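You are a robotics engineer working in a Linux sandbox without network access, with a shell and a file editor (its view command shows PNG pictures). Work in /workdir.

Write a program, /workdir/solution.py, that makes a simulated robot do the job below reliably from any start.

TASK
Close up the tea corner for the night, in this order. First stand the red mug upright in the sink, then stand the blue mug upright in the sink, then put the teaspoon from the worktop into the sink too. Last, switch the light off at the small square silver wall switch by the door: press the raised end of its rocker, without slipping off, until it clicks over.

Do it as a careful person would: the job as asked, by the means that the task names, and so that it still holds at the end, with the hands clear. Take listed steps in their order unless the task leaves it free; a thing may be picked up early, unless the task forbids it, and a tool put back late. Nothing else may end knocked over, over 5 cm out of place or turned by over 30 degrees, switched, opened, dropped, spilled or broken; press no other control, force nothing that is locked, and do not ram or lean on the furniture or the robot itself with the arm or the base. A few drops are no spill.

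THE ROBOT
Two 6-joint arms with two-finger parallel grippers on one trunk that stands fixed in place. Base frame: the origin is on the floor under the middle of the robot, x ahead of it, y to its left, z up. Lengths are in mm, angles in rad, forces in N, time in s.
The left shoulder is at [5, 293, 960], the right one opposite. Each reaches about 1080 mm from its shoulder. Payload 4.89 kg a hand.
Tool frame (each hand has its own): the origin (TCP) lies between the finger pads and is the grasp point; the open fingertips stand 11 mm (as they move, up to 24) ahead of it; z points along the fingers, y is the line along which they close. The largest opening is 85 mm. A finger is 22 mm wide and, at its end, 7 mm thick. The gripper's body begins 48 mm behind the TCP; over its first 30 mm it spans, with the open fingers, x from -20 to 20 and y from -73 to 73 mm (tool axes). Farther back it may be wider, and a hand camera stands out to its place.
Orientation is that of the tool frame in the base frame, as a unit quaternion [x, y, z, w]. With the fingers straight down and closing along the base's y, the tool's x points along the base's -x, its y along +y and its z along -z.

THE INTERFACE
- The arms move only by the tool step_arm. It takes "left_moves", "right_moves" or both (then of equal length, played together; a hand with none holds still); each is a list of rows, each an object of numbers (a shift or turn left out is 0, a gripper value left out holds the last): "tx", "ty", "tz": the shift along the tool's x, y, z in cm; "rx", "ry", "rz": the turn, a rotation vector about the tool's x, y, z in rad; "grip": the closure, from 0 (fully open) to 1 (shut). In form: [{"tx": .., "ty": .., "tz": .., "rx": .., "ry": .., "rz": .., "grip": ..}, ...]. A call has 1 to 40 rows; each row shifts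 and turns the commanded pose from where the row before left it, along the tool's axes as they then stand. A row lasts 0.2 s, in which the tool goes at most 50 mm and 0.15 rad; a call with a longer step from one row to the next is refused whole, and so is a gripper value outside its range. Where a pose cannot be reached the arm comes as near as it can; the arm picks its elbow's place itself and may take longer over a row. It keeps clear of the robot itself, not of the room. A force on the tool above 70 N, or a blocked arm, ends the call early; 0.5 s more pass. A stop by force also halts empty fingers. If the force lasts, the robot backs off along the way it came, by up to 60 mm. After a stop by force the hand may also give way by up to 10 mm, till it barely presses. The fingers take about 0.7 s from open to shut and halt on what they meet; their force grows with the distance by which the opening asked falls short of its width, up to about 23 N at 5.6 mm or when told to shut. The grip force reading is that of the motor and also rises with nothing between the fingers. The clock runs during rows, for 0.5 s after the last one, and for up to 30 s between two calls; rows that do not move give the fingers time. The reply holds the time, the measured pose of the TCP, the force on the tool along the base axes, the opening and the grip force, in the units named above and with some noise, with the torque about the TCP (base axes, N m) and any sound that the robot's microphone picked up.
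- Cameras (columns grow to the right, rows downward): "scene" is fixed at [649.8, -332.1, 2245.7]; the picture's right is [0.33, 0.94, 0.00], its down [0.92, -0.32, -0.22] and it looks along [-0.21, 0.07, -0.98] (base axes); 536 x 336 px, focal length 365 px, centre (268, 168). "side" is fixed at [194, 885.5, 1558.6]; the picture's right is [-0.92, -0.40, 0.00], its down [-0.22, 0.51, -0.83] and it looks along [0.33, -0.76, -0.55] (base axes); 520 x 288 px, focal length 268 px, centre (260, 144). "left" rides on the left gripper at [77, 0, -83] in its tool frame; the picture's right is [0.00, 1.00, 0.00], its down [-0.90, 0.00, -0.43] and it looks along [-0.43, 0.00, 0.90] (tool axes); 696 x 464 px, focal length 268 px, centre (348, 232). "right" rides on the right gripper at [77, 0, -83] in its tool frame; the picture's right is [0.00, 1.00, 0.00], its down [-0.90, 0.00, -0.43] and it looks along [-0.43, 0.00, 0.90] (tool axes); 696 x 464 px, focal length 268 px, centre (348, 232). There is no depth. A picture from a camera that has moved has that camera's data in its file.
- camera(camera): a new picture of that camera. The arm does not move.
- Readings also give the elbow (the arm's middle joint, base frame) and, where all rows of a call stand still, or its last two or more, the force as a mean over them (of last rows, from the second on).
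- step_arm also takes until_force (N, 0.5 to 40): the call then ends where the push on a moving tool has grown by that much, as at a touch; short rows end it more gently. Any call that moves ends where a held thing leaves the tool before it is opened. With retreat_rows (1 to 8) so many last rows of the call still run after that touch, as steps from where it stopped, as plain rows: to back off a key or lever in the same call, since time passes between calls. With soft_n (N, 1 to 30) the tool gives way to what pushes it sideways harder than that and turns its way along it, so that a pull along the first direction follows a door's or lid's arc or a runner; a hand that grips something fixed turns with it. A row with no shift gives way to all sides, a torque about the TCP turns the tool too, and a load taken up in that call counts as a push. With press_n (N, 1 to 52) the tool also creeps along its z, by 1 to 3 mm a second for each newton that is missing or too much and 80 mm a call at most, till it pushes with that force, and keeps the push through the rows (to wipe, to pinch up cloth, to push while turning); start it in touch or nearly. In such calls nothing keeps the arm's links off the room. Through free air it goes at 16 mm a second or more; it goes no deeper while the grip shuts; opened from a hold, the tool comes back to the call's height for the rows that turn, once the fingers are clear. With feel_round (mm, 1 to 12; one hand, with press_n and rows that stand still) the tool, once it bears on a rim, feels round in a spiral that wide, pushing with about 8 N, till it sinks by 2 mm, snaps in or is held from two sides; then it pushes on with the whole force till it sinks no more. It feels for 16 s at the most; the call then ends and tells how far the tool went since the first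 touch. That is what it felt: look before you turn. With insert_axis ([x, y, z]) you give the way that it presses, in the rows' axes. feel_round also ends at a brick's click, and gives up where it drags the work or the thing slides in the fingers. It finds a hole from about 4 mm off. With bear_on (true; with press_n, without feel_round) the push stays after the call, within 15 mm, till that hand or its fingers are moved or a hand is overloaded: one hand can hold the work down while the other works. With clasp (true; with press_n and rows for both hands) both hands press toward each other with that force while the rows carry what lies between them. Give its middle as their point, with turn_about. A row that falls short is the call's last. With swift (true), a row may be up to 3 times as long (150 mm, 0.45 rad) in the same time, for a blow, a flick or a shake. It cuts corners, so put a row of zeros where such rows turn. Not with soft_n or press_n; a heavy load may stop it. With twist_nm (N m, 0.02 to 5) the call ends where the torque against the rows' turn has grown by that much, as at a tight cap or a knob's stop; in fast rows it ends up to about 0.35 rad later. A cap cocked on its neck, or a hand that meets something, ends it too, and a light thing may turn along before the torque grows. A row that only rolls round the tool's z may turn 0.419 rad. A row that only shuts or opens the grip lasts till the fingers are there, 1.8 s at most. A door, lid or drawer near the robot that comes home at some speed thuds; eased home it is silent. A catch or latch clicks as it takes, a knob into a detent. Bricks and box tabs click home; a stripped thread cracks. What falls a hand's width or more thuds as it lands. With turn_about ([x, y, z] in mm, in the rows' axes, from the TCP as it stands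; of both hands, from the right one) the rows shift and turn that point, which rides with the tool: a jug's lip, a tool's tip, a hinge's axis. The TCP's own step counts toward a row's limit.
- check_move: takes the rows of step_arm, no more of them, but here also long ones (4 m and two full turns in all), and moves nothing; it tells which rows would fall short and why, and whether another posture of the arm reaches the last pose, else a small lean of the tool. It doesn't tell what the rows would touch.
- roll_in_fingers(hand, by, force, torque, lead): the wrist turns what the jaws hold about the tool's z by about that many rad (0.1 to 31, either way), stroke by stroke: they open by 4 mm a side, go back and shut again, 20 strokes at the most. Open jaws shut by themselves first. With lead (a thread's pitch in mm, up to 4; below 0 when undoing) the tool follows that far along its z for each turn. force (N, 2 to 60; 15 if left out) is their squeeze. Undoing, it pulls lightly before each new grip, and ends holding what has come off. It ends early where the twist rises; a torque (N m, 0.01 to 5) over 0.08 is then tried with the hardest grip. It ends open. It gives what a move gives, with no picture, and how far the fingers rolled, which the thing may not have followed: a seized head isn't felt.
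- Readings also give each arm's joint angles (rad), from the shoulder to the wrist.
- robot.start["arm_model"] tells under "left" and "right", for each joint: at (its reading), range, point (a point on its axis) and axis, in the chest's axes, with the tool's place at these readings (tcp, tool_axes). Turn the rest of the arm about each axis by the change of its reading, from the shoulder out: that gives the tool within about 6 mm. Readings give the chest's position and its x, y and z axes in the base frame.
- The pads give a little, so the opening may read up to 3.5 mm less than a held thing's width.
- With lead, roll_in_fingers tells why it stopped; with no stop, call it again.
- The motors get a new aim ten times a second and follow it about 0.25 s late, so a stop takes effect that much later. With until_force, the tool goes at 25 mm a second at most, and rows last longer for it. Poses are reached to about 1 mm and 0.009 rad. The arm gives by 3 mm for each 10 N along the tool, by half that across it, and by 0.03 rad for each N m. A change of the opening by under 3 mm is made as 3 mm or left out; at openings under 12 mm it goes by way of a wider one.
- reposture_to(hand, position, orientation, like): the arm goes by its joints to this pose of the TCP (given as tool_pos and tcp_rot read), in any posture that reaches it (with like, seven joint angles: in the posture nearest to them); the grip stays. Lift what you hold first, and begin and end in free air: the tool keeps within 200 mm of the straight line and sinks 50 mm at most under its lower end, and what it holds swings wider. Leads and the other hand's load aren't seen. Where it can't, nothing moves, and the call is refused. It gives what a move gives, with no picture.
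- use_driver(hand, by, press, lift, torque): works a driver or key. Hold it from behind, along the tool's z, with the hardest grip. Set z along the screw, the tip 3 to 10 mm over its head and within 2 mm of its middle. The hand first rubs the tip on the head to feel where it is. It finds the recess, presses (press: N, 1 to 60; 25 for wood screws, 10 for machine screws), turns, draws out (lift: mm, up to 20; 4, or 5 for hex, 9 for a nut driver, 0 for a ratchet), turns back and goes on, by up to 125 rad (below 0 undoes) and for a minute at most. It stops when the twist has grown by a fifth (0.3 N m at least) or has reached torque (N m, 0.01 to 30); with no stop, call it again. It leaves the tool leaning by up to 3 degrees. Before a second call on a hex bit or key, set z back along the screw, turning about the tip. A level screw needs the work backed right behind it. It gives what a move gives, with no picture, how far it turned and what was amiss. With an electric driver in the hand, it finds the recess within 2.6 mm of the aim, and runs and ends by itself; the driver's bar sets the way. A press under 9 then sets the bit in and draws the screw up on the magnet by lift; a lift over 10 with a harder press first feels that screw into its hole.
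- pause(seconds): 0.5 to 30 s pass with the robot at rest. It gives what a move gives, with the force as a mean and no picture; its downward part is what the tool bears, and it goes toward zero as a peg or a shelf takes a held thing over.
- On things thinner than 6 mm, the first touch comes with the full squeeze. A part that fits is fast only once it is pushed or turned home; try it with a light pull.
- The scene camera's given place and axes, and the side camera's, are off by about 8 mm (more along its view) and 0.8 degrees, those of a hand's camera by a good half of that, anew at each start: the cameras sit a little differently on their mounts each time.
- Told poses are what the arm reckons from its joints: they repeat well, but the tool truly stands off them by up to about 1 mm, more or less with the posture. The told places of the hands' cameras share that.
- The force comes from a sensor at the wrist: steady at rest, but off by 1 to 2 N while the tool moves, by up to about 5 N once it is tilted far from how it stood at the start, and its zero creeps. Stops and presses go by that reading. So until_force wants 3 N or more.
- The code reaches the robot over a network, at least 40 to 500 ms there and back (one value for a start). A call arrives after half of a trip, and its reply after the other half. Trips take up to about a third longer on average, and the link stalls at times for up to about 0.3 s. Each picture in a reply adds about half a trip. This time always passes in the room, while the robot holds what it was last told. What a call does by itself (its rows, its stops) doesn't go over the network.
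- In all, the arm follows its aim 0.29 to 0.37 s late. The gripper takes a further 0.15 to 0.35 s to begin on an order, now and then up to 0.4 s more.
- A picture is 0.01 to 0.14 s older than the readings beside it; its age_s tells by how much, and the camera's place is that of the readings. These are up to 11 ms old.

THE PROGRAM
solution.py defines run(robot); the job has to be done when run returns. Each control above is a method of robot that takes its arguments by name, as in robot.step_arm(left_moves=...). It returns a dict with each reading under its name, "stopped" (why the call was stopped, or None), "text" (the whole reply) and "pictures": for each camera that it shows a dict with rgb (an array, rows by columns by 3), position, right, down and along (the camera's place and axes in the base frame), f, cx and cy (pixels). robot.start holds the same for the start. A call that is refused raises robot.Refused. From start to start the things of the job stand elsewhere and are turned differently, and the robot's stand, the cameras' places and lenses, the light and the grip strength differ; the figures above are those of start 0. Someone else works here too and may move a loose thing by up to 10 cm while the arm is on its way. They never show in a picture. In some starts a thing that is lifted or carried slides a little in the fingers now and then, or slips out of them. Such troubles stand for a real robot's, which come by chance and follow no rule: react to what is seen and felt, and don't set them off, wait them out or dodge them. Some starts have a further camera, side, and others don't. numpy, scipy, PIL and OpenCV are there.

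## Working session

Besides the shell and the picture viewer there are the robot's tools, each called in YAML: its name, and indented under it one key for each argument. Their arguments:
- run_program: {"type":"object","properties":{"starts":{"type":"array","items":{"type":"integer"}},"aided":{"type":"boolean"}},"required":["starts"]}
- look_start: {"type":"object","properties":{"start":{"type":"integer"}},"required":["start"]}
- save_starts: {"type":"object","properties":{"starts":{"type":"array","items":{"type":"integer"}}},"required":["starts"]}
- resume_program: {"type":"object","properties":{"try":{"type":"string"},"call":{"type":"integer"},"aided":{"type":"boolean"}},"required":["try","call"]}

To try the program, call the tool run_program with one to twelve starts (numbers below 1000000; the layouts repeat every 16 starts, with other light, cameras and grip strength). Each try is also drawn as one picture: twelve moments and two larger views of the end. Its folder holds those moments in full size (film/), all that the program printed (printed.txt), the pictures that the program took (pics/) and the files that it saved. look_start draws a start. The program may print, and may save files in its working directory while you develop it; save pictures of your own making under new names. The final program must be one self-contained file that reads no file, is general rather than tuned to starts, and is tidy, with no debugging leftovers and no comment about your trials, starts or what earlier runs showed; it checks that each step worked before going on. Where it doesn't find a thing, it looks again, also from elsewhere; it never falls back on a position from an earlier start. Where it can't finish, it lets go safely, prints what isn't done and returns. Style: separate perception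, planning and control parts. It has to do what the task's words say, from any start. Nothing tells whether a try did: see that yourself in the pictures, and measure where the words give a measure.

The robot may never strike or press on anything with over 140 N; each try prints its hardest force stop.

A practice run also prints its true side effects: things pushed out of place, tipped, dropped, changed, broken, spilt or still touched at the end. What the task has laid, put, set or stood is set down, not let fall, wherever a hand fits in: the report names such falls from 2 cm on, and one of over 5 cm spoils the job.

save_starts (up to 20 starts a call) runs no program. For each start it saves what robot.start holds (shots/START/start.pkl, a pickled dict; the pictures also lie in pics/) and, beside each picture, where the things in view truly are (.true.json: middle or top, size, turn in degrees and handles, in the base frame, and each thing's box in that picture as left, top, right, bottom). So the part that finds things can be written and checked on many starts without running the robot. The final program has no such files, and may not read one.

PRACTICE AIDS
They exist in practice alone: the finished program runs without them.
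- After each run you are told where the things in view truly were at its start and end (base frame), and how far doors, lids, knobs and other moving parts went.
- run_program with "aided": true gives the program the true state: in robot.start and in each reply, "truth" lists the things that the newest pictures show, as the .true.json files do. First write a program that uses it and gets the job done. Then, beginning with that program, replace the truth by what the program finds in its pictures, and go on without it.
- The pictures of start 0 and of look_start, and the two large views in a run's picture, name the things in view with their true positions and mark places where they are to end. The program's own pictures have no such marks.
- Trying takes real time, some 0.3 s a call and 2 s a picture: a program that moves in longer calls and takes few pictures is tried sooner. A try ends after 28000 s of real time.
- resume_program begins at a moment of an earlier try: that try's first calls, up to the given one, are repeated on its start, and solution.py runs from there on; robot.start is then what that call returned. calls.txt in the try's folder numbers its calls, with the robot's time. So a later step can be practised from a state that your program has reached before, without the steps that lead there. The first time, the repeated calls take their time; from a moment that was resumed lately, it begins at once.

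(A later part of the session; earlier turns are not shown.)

```bash
cd /workdir && cat parts/d_control.py parts/e_job.py
```

```text
# ======================================================================================
# Control
# ======================================================================================

TRAVEL_STEP, CARRY_STEP, TOUCH_STEP = 40.0, 24.0, 3.0   # mm per row
TURN_STEP = 0.12                                        # rad per row
ROWS_PER_CALL = 40


class Hand:
    """Moves one arm. Rows are steps from the commanded pose, so that pose is kept here."""

    def __init__(self, robot, side):
        self.robot, self.side = robot, side
        self.heard = []
        self.pose = np.zeros(5)
        self._read(robot.start)
        self._aim_at_reading()

    def _read(self, reply):
        self.position = np.array(reply[f"{self.side}_tool_pos"], float)
        self.axes = Rotation.from_quat(reply[f"{self.side}_tcp_rot"]).as_matrix()
        self.force = np.array(reply[f"{self.side}_contact_force"], float)
        self.opening = float(reply[f"{self.side}_grip_width"])
        if reply.get("heard"):
            self.heard.append(str(reply["heard"]))

    def _aim_at_reading(self):
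        yaw = np.arctan2(-self.axes[0, 1], self.axes[1, 1])
        lean = np.arctan2(self.axes[:, 2] @ heading(yaw), -self.axes[2, 2])
        self.pose = make_pose(self.position, self.pose[3] + wrap(yaw - self.pose[3]), lean)
        self._aim_axes = self.axes

    def _send(self, rows, **options):
        reply = self.robot.step_arm(**{f"{self.side}_moves": rows}, **options)
        self._read(reply)
        return reply["stopped"]

    def _rows(self, poses):
        rows, position, axes = [], self.pose[:3], self._aim_axes
        for pose, next_axes in zip(poses, tool_axes(poses)):
            shift = (pose[:3] - position) @ axes / 10
            turn = Rotation.from_matrix(axes.T @ next_axes).as_rotvec()
            rows.append(dict(zip(("tx", "ty", "tz", "rx", "ry", "rz"), map(float, (*shift, *turn)))))
            position, axes = pose[:3], next_axes
        return rows

    def follow(self, waypoints, step=TRAVEL_STEP, opening=None, settle=False, **options):
        """Goes through the waypoints; returns why it was stopped, or None."""
        poses = subdivide([self.pose, *waypoints], step, TURN_STEP)
        poses = np.vstack([poses[1:], poses[[-1] * (2 if settle or len(poses) == 1 else 0)]])
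        for first in range(0, len(poses), ROWS_PER_CALL):
            part = poses[first:first + ROWS_PER_CALL]
            rows = self._rows(part)
            if opening is not None:
                rows[0]["grip"] = 1 - opening / FULL_OPENING
            stopped = self._send(rows, **options)
            if stopped:
                self._aim_at_reading()
                return stopped
            self.pose, self._aim_axes = part[-1], tool_axes(part[-1])
        return None

    def move(self, waypoints, **options):
        """Like follow, through free air: also makes sure that the last waypoint was reached."""
        stopped = self.follow(waypoints, **options)
        for tries_left in (2, 1, 0):
            turn = Rotation.from_matrix(self.axes.T @ self._aim_axes).magnitude()
            if stopped or (np.linalg.norm(self.position - self.pose[:3]) < 3 and turn < 0.025):
                return stopped
            self._aim_at_reading()
            if not tries_left or np.linalg.norm(self.position - waypoints[-1][:3]) > 30:
                break
            stopped = self.follow(waypoints[-1:], settle=True)
        return "the pose was not reached"

    def set_opening(self, opening):
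        return self._send([{"grip": 1 - opening / FULL_OPENING}])

    def rest(self):
        self._read(self.robot.pause(seconds=0.5))

    def picture(self):
        return self.robot.camera(camera=self.side)["pictures"][self.side]




HELD_WIDTHS = (3.0, 14.0)
REST = {"left": (380, 250, 1320, 0.0, 0.0), "right": (380, -520, 1340, -0.5, 0.0)}


class Unfinished(Exception):
    """A step of the job cannot be completed."""


class Arm:
    """A hand with its camera and its planner."""

    def __init__(self, robot, side):
        self.hand = Hand(robot, side)
        self.camera = HandCamera(robot.start, side)
        self.model = ArmModel(robot.start, side)
        self.first_view = self.camera.view(robot.start["pictures"][side], self.hand.opening)
        self.planner = None

    def look(self):
        return self.camera.view(self.hand.picture(), self.hand.opening)

    def go(self, goal, load=None, skip=None, **options):
        """Takes a clear route to goal; returns why that failed, or None."""
        spheres = hand_spheres(max(self.hand.opening, options.get("opening", 0)), load)
        way = None if goal is None else self.planner.route(self.hand.pose, goal, spheres, skip)
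        return "no clear route" if way is None else self.hand.move(list(way), **options)

    def look_from(self, pose, opening=FULL_OPENING):
        """A view from pose, or None if the hand doesn't get there."""
        return None if self.go(pose, opening=opening, settle=True) else self.look()

    def is_holding(self):
        self.hand.rest()
        return HELD_WIDTHS[0] < self.hand.opening < HELD_WIDTHS[1]

    def withdraw(self):
        """Sets down whatever the hand still holds, and goes to rest."""
        if self.is_holding():
            self.hand.follow([raised(self.hand.pose, -2 * BOWL_DEPTH)], step=TOUCH_STEP, until_force=4)
            self.hand.set_opening(OPENINGS["spoon"])
            self.hand.move([raised(self.hand.pose, 60)], step=CARRY_STEP)
        if self.planner is not None:
            self.go(np.array(REST[self.hand.side]), opening=FULL_OPENING)


# ======================================================================================
# The job
# ======================================================================================

# Places to look at (counter frame), each with the distance, yaw and lean to look from.
WORKTOP_LOOKS = [((-150, 640, 0), 330, 0.0, 0.2), ((-110, 380, 0), 330, 0.0, 0.2),
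                 ((-230, 480, 0), 300, 0.8, 0.0), ((90, 380, 0), 340, -0.3, 0.3),
                 ((-40, 760, 0), 340, 0.6, 0.3), ((-230, 60, 0), 300, -0.5, 0.0)]
SINK_LOOKS = [((-60, 20, -BOWL_DEPTH), 400, 0.0, 0.0), ((0, 110, -BOWL_DEPTH), 400, -0.8, 0.2),
              ((0, -90, -BOWL_DEPTH), 400, -0.5, 0.3)]
# Poses (base frame) high up and near the robot, for looking round.
LOOKS_ROUND = [(380, 100, 1350, 0.0, 0.3), (380, 300, 1350, -0.6, 0.3), (380, 100, 1350, 0.6, 0.3)]
# Poses (counter frame) that face the wall with the door.
WALL_LOOKS = [(-370, -380, 420, -1.05, 0.95), (-230, -470, 390, -1.2, 1.2),
              (-330, -470, 520, -1.2, 1.3), (-130, -450, 440, -1.0, 1.1)]

NAMES = {"red": "the red mug", "blue": "the blue mug", "spoon": "the teaspoon"}
ATTEMPTS = 8


def find_counter(robot, left, right):
    """Finds the sink in the first pictures, or else by looking round with the left hand."""
    hand_views, overhead = [left.first_view, right.first_view], View(robot.start["pictures"]["scene"])
    for pose in [None, *LOOKS_ROUND]:
        if pose is not None:
            left.hand.move([np.array(pose, float)], settle=True)
            hand_views = hand_views[-1:] + [left.look()]
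        counter = fit_counter(hand_views, guess_counter([*hand_views, overhead]))
        if counter is not None:
            return counter
    raise Unfinished("the sink was not found")


class Clearing:
    """Puts the loose things into the sink with one arm."""

    def __init__(self, arm):
        self.arm, self.hand, self.planner, self.scene = arm, arm.hand, arm.planner, arm.planner.scene
        self.first_views = {}

    # -- looking ---------------------------------------------------------------------------

    def _view_of(self, look):
        target, distance, yaw, lean = look
        counter = self.scene.counter
        view = self.arm.look_from(self.planner.viewpoint(counter.to_base(target), distance, counter.yaw + yaw, lean))
        if view is not None:
            self.first_views.setdefault(look, view)
        return view

    def _observe(self, view, in_sink, name=None, before=None):
        """Notes the mugs in view, and the spoon if it is the thing named; returns that thing if seen."""
        things = self.scene.things
        seen = find_mugs(view, self.scene.counter, in_sink)
        for colour, mug in seen.items():
            if mug.yaw is None and colour in things and things[colour].is_near(mug, 12):
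                mug.yaw = things[colour].yaw
        things.update(seen)
        if name == "spoon":
            spoon = self._spoon_search(view, in_sink).best()
            if spoon is None and before not in (None, view):
                spoon = self._spoon_search(view, in_sink, before).best()
            if spoon is not None:
                things[name] = seen[name] = spoon
        return seen.get(name)

    def _spoon_search(self, view, in_sink, before=None):
        return SpoonSearch(view, self.scene.counter, in_sink, self.scene.things.values(), before)

    def survey(self):
        """Finds the kettle and the loose things, and measures the counter from close by."""
        views, kettle = [], None
        for look in WORKTOP_LOOKS:
            views += filter(None, [self._view_of(look)])
            if len(views) >= 2 and (kettle := find_kettle(views, self.scene.counter)):
                self.scene.things["kettle"] = kettle
                break
        for view in views:
            self._observe(view, False)
        sink_view = self._view_of(SINK_LOOKS[0])
        if sink_view is not None:
            self.scene.counter = fit_counter([*views[1:2], sink_view], self.scene.counter) or self.scene.counter
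        for view in views:
            self._observe(view, False, "spoon")

    def _search(self, name, sink_first=False):
        """Looks over the worktop and into the sink until the thing is seen."""
        self.scene.things.pop(name, None)
        looks = [WORKTOP_LOOKS[1], WORKTOP_LOOKS[0], SINK_LOOKS[0], *WORKTOP_LOOKS[2:], *SINK_LOOKS[1:]]
        for look in sorted(looks, key=lambda look: sink_first and look not in SINK_LOOKS[:2]):
            view = self._view_of(look)
            if view is not None and self._observe(view, look in SINK_LOOKS, name, self.first_views[look]):
                return
        raise Unfinished(f"{NAMES[name]} was not found")

    def _inspect(self, name):
        """Looks at the thing from close above, else from further off; says whether it was fully seen."""
        thing = self.scene.things[name]
        in_sink = self.scene.counter.in_bowl(thing.foot)
        transfer = None if thing.yaw is None else self.planner.transfer(name)
        yaw = self.hand.pose[3] if transfer is None else transfer.grasp[3]
        for distance, turn in ((190, 0.0), (270, 0.7), (340, -0.7)):
            pose = self.planner.viewpoint(self.scene.things[name].foot + 40 * UP, distance, yaw + turn, 0.1)
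            view = self.arm.look_from(pose, OPENINGS[thing.kind])
            seen = view and self._observe(view, in_sink, name)
            if seen and seen.yaw is not None:
                return True
        return False

    def is_in_sink(self, name):
        """Looks whether the thing is on the sink's floor; a mug is only recognised when upright."""
        self._search(name, sink_first=True)
        return self.scene.counter.in_bowl(self.scene.things[name].foot)

    # -- handling --------------------------------------------------------------------------

    def put_in_sink(self, name):
        earlier, failed = None, []
        for _ in range(ATTEMPTS):
            if name not in self.scene.things or not self._inspect(name):
                self._search(name)
            thing = self.scene.things[name]
            # A thing that is found again at the same place has not been moved, whatever close views missed.
            trusted, earlier = earlier is not None and earlier.is_near(thing, 6), thing
            transfer = None if thing.yaw is None else self.planner.transfer(name, failed)
            if transfer is None:
                if self.scene.counter.in_bowl(thing.foot):
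                    return
                if trusted and thing.yaw is not None:
                    raise Unfinished(f"there is no room to take {NAMES[name]}")
            elif not (self._reach(name, transfer, trusted) and self._take(name, transfer, trusted)
                      and self._carry(name, transfer)):
                failed.append(transfer.grasp)
            elif self.scene.counter.in_bowl(self.scene.things[name].foot) and self.is_in_sink(name):
                return
        raise Unfinished(f"{NAMES[name]} could not be put into the sink")

    def _reach(self, name, transfer, trusted):
        """Brings the open fingers over the grasp and makes sure that the thing is still there."""
        planned = self.scene.things[name]
        view = self.arm.look_from(hover(transfer.grasp), OPENINGS[planned.kind])
        if view is None:
            return False
        seen = self._observe(view, self.scene.counter.in_bowl(planned.foot), name)
        if seen is None or not seen.is_near(planned, 12):
            return seen is None and trusted
        transfer.follow(planned, seen)
        return not self.hand.move([hover(transfer.grasp)])

    def _take(self, name, transfer, trusted):
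        """Lowers the fingers and shuts them on the thing; rises again, open, if that fails."""
        thing, hand = self.scene.things[name], self.hand
        if thing.kind == "mug":
            ready = not hand.follow([transfer.grasp], step=5, until_force=6)
            ready = ready and (trusted or mug_stands_at(self.arm.look(), name, thing.foot))
        else:
            in_sink = self.scene.counter.in_bowl(thing.foot)
            ready = self._feel_down_to(transfer.grasp)
            ready = ready and (trusted or self._spoon_search(self.arm.look(), in_sink).confirms(thing))
        if ready:
            hand.set_opening(0)
            if self.arm.is_holding():
                return True
            hand.set_opening(OPENINGS[thing.kind])
        hand.move([hover(transfer.grasp)], step=CARRY_STEP)
        return False

    def _feel_down_to(self, pose):
        """Touches the surface under pose with the fingertips and stops just clear of it."""
        if self.hand.follow([raised(pose, 14)], step=5, until_force=5):
            return False
        touched = self.hand.follow([raised(pose, -12)], step=TOUCH_STEP, until_force=4)
        return bool(touched) and self.hand.position[2] < pose[2] + 6 and not self.hand.move([raised(self.hand.pose, 2)])

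    def _carry(self, name, transfer):
        """Carries the held thing to its place and sets it down; says whether it got there in the hand.

        A thing whose way is blocked is put back; one that has left the fingers is looked for.
        """
        hand, counter = self.hand, self.scene.counter
        lifted = raised(transfer.grasp, CARRY_GAP)
        stopped = (hand.move([lifted], step=12)
                   or self.arm.go(transfer.descent[0], transfer.load, name, step=CARRY_STEP)
                   or hand.move(transfer.descent[1:], step=CARRY_STEP))
        if stopped and self.arm.is_holding():
            self.arm.go(lifted, transfer.load, name, step=CARRY_STEP)
        if self._set_down(name, transfer):
            hand.move([hover(hand.pose)] if stopped else transfer.descent[::-1], step=CARRY_STEP)
            return not stopped
        over_sink = counter.in_bowl(np.r_[transfer.foot_at(hand.pose)[:2], counter.floor])
        hand.move([raised(hand.pose, 45)], step=CARRY_STEP)
        self._search(name, sink_first=over_sink)
        return False

    def _set_down(self, name, transfer):
        """Lowers the held thing until something bears it, and lets go; says whether it was still held."""
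        hand, thing, counter = self.hand, self.scene.things[name], self.scene.counter
        if not self.arm.is_holding():
            return False
        depth = transfer.foot_at(hand.pose)[2] - counter.floor + 15
        hand.follow([raised(hand.pose, -depth)], step=TOUCH_STEP, until_force=4)
        if not self.arm.is_holding():
            return False
        hand.set_opening(OPENINGS[thing.kind] - 8)
        foot = transfer.foot_at(hand.pose)
        foot[2] = counter.floor if counter.in_bowl(foot) else counter.top
        self.scene.things[name] = Thing(thing.kind, foot, thing.yaw + hand.pose[3] - transfer.grasp[3])
        return True


class Switching:
    """Switches the light off with one arm."""

    YAW, LEAN = -1.2, 1.27      # a little off the wall's normal, where the wrist has room
    PRESS_AT, STAND_OFF = 19.0, 16.0

    def __init__(self, arm):
        self.arm, self.hand, self.counter = arm, arm.hand, arm.planner.scene.counter

    def _facing(self, point, distance, yaw=YAW):
        pose = make_pose(point, self.counter.yaw + yaw, self.LEAN)
        pose[:3] -= distance * tool_axes(pose)[:, 2]
        return pose

    def _find(self):
        """Finds the switch from afar, then measures it from two sides."""
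        views = []
        for x, y, z, yaw, lean in WALL_LOOKS:
            pose = make_pose(self.counter.to_base((x, y, z)), self.counter.yaw + yaw, lean)
            views += filter(None, [self.arm.look_from(self.arm.planner.eased(pose))])
            rough = guess_switch(views, self.counter) if len(views) >= 2 else None
            switch = None if rough is None else fit_switch(views, self.counter, rough)
            if switch is None:
                continue
            near = [self.arm.look_from(self._facing(switch.middle - 20 * UP, distance, yaw))
                    for distance, yaw in ((120, -0.75), (140, self.YAW))]
            switch = all(near) and fit_switch(views[-2:] + near, self.counter, switch.middle)
            if switch:
                return switch, near[-1]
        raise Unfinished("the light switch was not found")

    def _press(self, switch, end):
        """Presses one end of the rocker straight in with the shut fingertips, and draws back."""
        out = self.counter.axes[:, 1]
        pose = self._facing(switch.middle + end * self.PRESS_AT * UP + self.STAND_OFF * out, 0)
        corners = grid((-11, 11), (-7, 7), [tip_reach(0)]) @ tool_axes(pose).T
        pose[:3] -= corners[np.argmin(corners @ out)]
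        back = self.hand.pose
        self.hand.set_opening(0)
        self.hand.heard.clear()
        if not self.hand.move([pose], step=15, settle=True):
            for force in (12, 14, 16):
                self.hand.follow([pose - np.r_[(self.STAND_OFF + 18) * out, 0, 0]], step=1.5, until_force=force)
                if "click" in " ".join(self.hand.heard):
                    break
        self.hand.move([pose, back], step=20, settle=True)
        self.hand.set_opening(FULL_OPENING)

    def switch_off(self):
        switch, lit = self._find()
        end = np.sign(switch.tilt)
        for _ in range(3):
            self._press(switch, end)
            view = self.arm.look()
            if brightness(view) < 0.8 * brightness(lit):
                return
            now = fit_switch([view], self.counter, switch.middle)
            if now is not None and end * now.tilt < -0.05:
                raise Unfinished("the rocker has gone over, but the room is no darker")
        raise Unfinished("the rocker did not click over")


def run(robot):
    left, right = Arm(robot, "left"), Arm(robot, "right")
    to_do = [f"putting {thing} into the sink" for thing in NAMES.values()]
    to_do += ["making sure that both mugs still stand there", "switching the light off"]
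    try:
        scene = Scene(find_counter(robot, left, right))
        left.planner, right.planner = Planner(left.model, scene), Planner(right.model, scene)
        right.withdraw()
        clearing = Clearing(left)
        clearing.survey()
        for name in NAMES:
            clearing.put_in_sink(name)
            to_do.pop(0)
        for name in ("red", "blue"):
            if not clearing.is_in_sink(name):
                clearing.put_in_sink(name)
        to_do.pop(0)
        left.withdraw()
        Switching(right).switch_off()
        print("Both mugs stand in the sink, the teaspoon lies in it, and the light is off.")
    except (Unfinished, robot.Refused) as reason:
        print(f"Stopped: {reason}. Not done: {'; '.join(to_do)}.")
    finally:
        left.withdraw()
        right.withdraw()
```

```bash
cd /workdir && cat parts/b1_views.py parts/b2_camera.py parts/b4_switch.py
```

```text
# ======================================================================================
# Perception: pictures and edge fitting
# ======================================================================================

class View:
    """A picture together with its camera's place; `clear` is 0 where the hand hides the room."""

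    def __init__(self, picture):
        self.rgb = picture["rgb"].astype(np.float32)
        self.position = np.array(picture["position"], float)
        self.axes = Rotation.from_matrix(np.array([picture[k] for k in ("right", "down", "along")]).T).as_matrix()
        self.focal = float(picture["f"])
        self.centre = np.array([picture["cx"], picture["cy"]]) - 0.5
        self.clear = np.ones(self.rgb.shape[:2], np.float32)

    def project(self, points):
        seen = (np.asarray(points, float) - self.position) @ self.axes
        return self.centre + self.focal * seen[..., :2] / np.maximum(seen[..., 2:], 1e-3)

    def on_plane(self, pixels, normal, offset):
        """Where the pixels' rays meet the plane of points p with p @ normal == offset."""
        slopes = (np.asarray(pixels, float) - self.centre) / self.focal
        rays = np.concatenate([slopes, np.ones_like(slopes[..., :1])], -1) @ self.axes.T
        return self.position + rays * ((offset - self.position @ normal) / (rays @ normal))[..., None]

    def look_up(self, image, points):
        """Values of image where points appear, and whether they are in sight."""
        pixels = self.project(points)
        return sample(image, pixels), sample(self.clear, pixels) > 0.99

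    def cover(self, posts):
        """An image that is 1 where upright cylinders (foot, radius, height) appear."""
        cover = np.zeros_like(self.clear)
        for foot, radius, height in posts:
            points = foot + np.vstack([circle(radius), circle(radius) + height * UP])
            points = points[(points - self.position) @ self.axes[:, 2] > 10]
            if len(points):
                cv2.fillConvexPoly(cover, cv2.convexHull(np.round(self.project(points)).astype(np.int32)), 1.0)
        return cv2.dilate(cover, np.ones((3, 3)))


def sample(image, pixels):
    """Interpolated values of an image at an array of (column, row) pairs; zero outside it."""
    flat = np.clip(pixels, -9, 9999).reshape(-1, 2).astype(np.float32)
    padded = np.vstack([flat, np.zeros((-len(flat) % 512 + 512, 2), np.float32)]).reshape(-1, 512, 2)
    values = cv2.remap(image, padded, None, cv2.INTER_LINEAR, borderMode=cv2.BORDER_CONSTANT)
    return values.reshape(-1, *image.shape[2:])[:len(flat)].reshape(*pixels.shape[:-1], *image.shape[2:])


def blur(image, sigma):
    return cv2.GaussianBlur(image, (0, 0), sigma)


def segment(start, end, across, count):
    """Edge samples on a straight line: point, direction, and the way in which the image rises."""
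    start, end = np.array(start, float), np.array(end, float)
    points = start + (end - start) * (np.arange(count)[:, None] + 0.5) / count
    along = (end - start) / np.linalg.norm(end - start)
    return np.stack(np.broadcast_arrays(points, along, np.array(across, float)), 1)


def placed(edges, axes, origin):
    """Edge samples of a model, turned by axes and shifted to origin."""
    edges = edges @ axes.T
    edges[:, 0] += origin
    return edges


def edge_normals(view, edges):
    """Pixels of edge samples and the unit normals that point to their higher side."""
    pixels = view.project(edges[:, 0])
    along, across = (view.project(edges[:, 0] + 0.2 * edges[:, k]) - pixels for k in (1, 2))
    normals = along[:, ::-1] * (1, -1) / (np.linalg.norm(along, axis=1, keepdims=True) + 1e-9)
    return pixels, normals * np.where(np.sum(normals * across, 1) < 0, -1, 1)[:, None]


def trace_edges(view, image, edges, reach, least_step):
    """For each sample the nearby pixel where image rises most, its normal, and whether one was found."""
    pixels, normals = edge_normals(view, edges)
    steps = np.arange(-reach - 1.5, reach + 1.6, 0.5)
    lines = pixels[:, None] + normals[:, None] * steps[:, None]
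    profile, in_sight = sample(image, lines), sample(view.clear, lines).min(1) > 0.99
    rise = profile[:, 4:] - profile[:, :-4]
    peak = 1 + np.argmax(rise[:, 1:-1] * (1 - 0.4 * (steps[3:-3] / reach) ** 2), 1)
    before, at, after = (rise[np.arange(len(rise)), peak + k] for k in (-1, 0, 1))
    offset = steps[peak + 2] + np.clip(0.25 * (after - before) / np.maximum(2 * at - before - after, 1e-6), -0.5, 0.5)
    return pixels + normals * offset[:, None], normals, np.where(in_sight, at > least_step, np.nan)


def fit_edges(channels, guess, spread, reaches):
    """Fits parameters to edges; returns them with the share of edges in sight that then agree.

    channels lists (view, image, model, least step), where model(parameters) gives edge samples.
    guess and spread are the prior; reaches are the search distances (pixels) of successive rounds.
    """
    guess, spread = np.array(guess, float), np.array(spread, float)
    parameters = guess

    def misses(scaled, traces):
        return np.concatenate([np.sum((view.project(model(guess + scaled * spread)[:, 0]) - pixels) * normals, 1)[found == 1]
                               for (view, _, model, _), (pixels, normals, found) in zip(channels, traces)])

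    for reach in reaches:
        traces = [trace_edges(view, image, model(parameters), reach, step) for view, image, model, step in channels]
        scale = max(0.5, reach / 5)
        scaled = least_squares(lambda scaled: np.r_[np.arcsinh(misses(scaled, traces) / scale), scaled],
                               (parameters - guess) / spread, method="lm", max_nfev=12 * len(guess)).x
        parameters = guess + scaled * spread
    in_sight = sum(np.sum(np.isfinite(found)) for _, _, found in traces)
    return parameters, np.sum(np.abs(misses(scaled, traces)) < 0.6 * reach) / max(in_sight, 12)


class HandCamera:
    """A hand's camera. How it really sits on its mount is measured from the open finger pads."""

    MOUNT_SPREAD = (4.0, 4.0, 6.0, 0.005, 0.005, 0.005)

    def __init__(self, start, side):
        told = View(start["pictures"][side])
        self.tool_axes = told.axes.T @ Rotation.from_quat(start[f"{side}_tcp_rot"]).as_matrix()
        self.tool_origin = (np.array(start[f"{side}_tool_pos"]) - told.position) @ told.axes
        self.error = np.zeros(6)
        self._open_pictures, self._calibrated = [], False

    @staticmethod
    def _pad_edges():
        """Edges of both pads of the open hand, in the tool frame: light side strips, dark faces."""
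        face = FULL_OPENING / 2 + 0.6
        pad = np.vstack([segment((10.6, face + 1.35, -25), (10.6, face + 1.35, 4), (0, 1, 0), 14),
                         segment((10.6, face + 6.8, -24), (10.6, face + 6.8, -6), (0, -1, 0), 10),
                         segment((10.6, face + 2.3, -26.1), (10.6, face + 5.8, -26.1), (0, 0, 1), 4),
                         segment((10.6, face, 8.05), (10.6, face + 5.8, 8.05), (0, 0, 1), 4),
                         segment((-11.2, face, -25), (-11.2, face, 2), (-1, 0, 0), 12),
                         segment((7, face, 11.4), (-7, face, 11.4), (0, 0, 1), 6)])
        return np.vstack([pad, pad * (1, -1, 1)])

    def _calibrate(self, pictures):
        """Measures the mount in pictures taken with the hand fully open."""
        pads = placed(self._pad_edges(), self.tool_axes, self.tool_origin)
        views = [View(picture) for picture in pictures]
        for view in views:
            view.position, view.axes = np.zeros(3), np.eye(3)
        images = [np.log(blur(view.rgb.mean(2), 0.7) + 15) for view in views]

        shifts = grid(np.arange(-12, 12.1, 0.8), np.arange(-12, 12.1, 0.8), np.arange(-21, 21.1, 1.5))
        pixels, normals = views[0].project(pads[:, 0] - shifts[:, None]), edge_normals(views[0], pads)[1]
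        mean = np.mean(images, 0)
        contrast = np.clip(sample(mean, pixels + 1.8 * normals) - sample(mean, pixels - 1.8 * normals), -0.1, 0.3)
        rough = np.r_[shifts[np.argmax(contrast.mean(1))], 0, 0, 0]

        def model(error):
            back = Rotation.from_rotvec(-error[3:]).as_matrix()
            return placed(pads, back, -back @ error[:3])

        channels = [(view, image, model, 0.06) for view, image in zip(views, images)]
        error, agreement = fit_edges(channels, rough, self.MOUNT_SPREAD, (4, 2.5, 2))
        if agreement > 0.7:
            self.error, self._calibrated = error, True

    def view(self, picture, opening):
        """The picture with the camera's corrected place, and the hand masked out."""
        if opening > FULL_OPENING - 0.5 and not (self._calibrated and len(self._open_pictures) >= 3):
            self._open_pictures = self._open_pictures[-2:] + [picture]
            self._calibrate(self._open_pictures)
        view = View(picture)
        axes, origin = view.axes @ self.tool_axes, view.position + view.axes @ self.tool_origin
        view.position = view.position + view.axes @ self.error[:3]
        view.axes = view.axes @ Rotation.from_rotvec(self.error[3:]).as_matrix()
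        half, tip = opening / 2, tip_reach(opening)
        pad = [(11.5, half - 0.7, tip + 1), (11.5, half + 9, tip - 1), (11.5, half - 0.7, tip - 39),
               (9, half + 15, tip - 14), (9, half + 20, tip - 39)]
        links = [(15, half + 1, tip - 42), (15, half + 10, tip - 34), (15, half + 24, tip - 44),
                 (21, half / 2 + 4, -54), (21, 8, -72), (12, 76, -62), (12, 76, -72)]
        palm = [(22, -40, -49), (22, 40, -49), (22, -40, -72), (22, 40, -72)]
        for part in (pad, links, palm):
            for side in (-1, 1):
                corners = np.vstack([np.array(part) * (face, side, 1) for face in (-1, 1)])
                outline = cv2.convexHull(np.round(view.project(origin + corners @ axes.T)).astype(np.int32))
                cv2.fillConvexPoly(view.clear, outline, 0.0)
        return view


# ======================================================================================
# Perception: the light switch
# ======================================================================================

def guess_switch(views, counter):
    """Rough middle of the rocker on the wall to the right: light on a darker plate in all views."""
    cell = 4.0
    xs, zs, span = np.arange(-620, 320, cell), np.arange(0, 700, cell), np.arange(-16, 17) * cell
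    x, z = np.abs(np.meshgrid(span, span, indexing="ij"))
    rocker = (x < ROCKER[0] - 3) & (z < ROCKER[1] - 3)
    plate = [(np.maximum(x, z) < PLATE - 3) & beyond for beyond in (x > ROCKER[0] + 3, z > ROCKER[1] + 3)]
    wall = np.maximum(x, z) > PLATE + 8
    images = [log_colour(view) for view in views]
    best, best_score = None, 0.12
    for y in np.arange(-1000, -550, 10.0):
        points = counter.to_base(grid(xs, [y], zs).reshape(len(xs), len(zs), 3))
        scores = []
        for view, image in zip(views, images):
            logs, in_sight = view.look_up(image, points)

            def mean(values, region):
                return correlate(values, region / region.sum())

            blue, warm = logs[..., 2], logs[..., 0] - logs[..., 2]
            lighter = mean(blue, rocker) - np.maximum(*(mean(blue, part) for part in plate))
            greyer = mean(warm, wall) - mean(warm, rocker)
            scores.append(np.where(mean(in_sight, wall | rocker) > 0.99, np.minimum(lighter, 2.5 * greyer), 0))
        scores = np.sort(scores, 0)[-2]
        if scores.max() > best_score:
            best, best_score = points.reshape(-1, 3)[np.argmax(scores)], scores.max()
    return best


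def rocker_outline(near):
    """Edge samples round the dished rocker, in its frame; on the near side its flank shows too."""
    width, height, dish, flank = ROCKER
    edges = []
    for end in (-1, 1):
        edges.append(segment((3 - width, dish, end * height), (width - 3, dish, end * height), (0, 0, -end), 8))
        for side in (-1, 1):
            back = -flank * (side == near)
            edges.append(segment((side * width, back, 0), (side * width, back + dish, end * height), (-side, 0, 0), 6))
    return np.vstack(edges)


def fit_switch(views, counter, rough):
    """The switch from its rocker's outline, or None if the views don't agree on it."""
    def model(outline, values):
        return placed(outline, Switch(values[:3], values[3], counter).axes, values[:3])

    outlines = [rocker_outline(np.sign((view.position - rough) @ counter.axes[:, 0])) for view in views]
    channels = [(view, log_colour(view, 0.7)[..., 2].copy(), partial(model, outline), 0.04)
                for view, outline in zip(views, outlines)]
    values, agreement = fit_edges(channels, np.r_[rough, 0.0], (15, 30, 10, 0.15), (7, 4, 3, 2.5))
    return Switch(values[:3], values[3], counter) if agreement > 0.6 else None


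def brightness(view):
    return float(np.median(view.rgb.mean(2)[view.clear > 0]))
```

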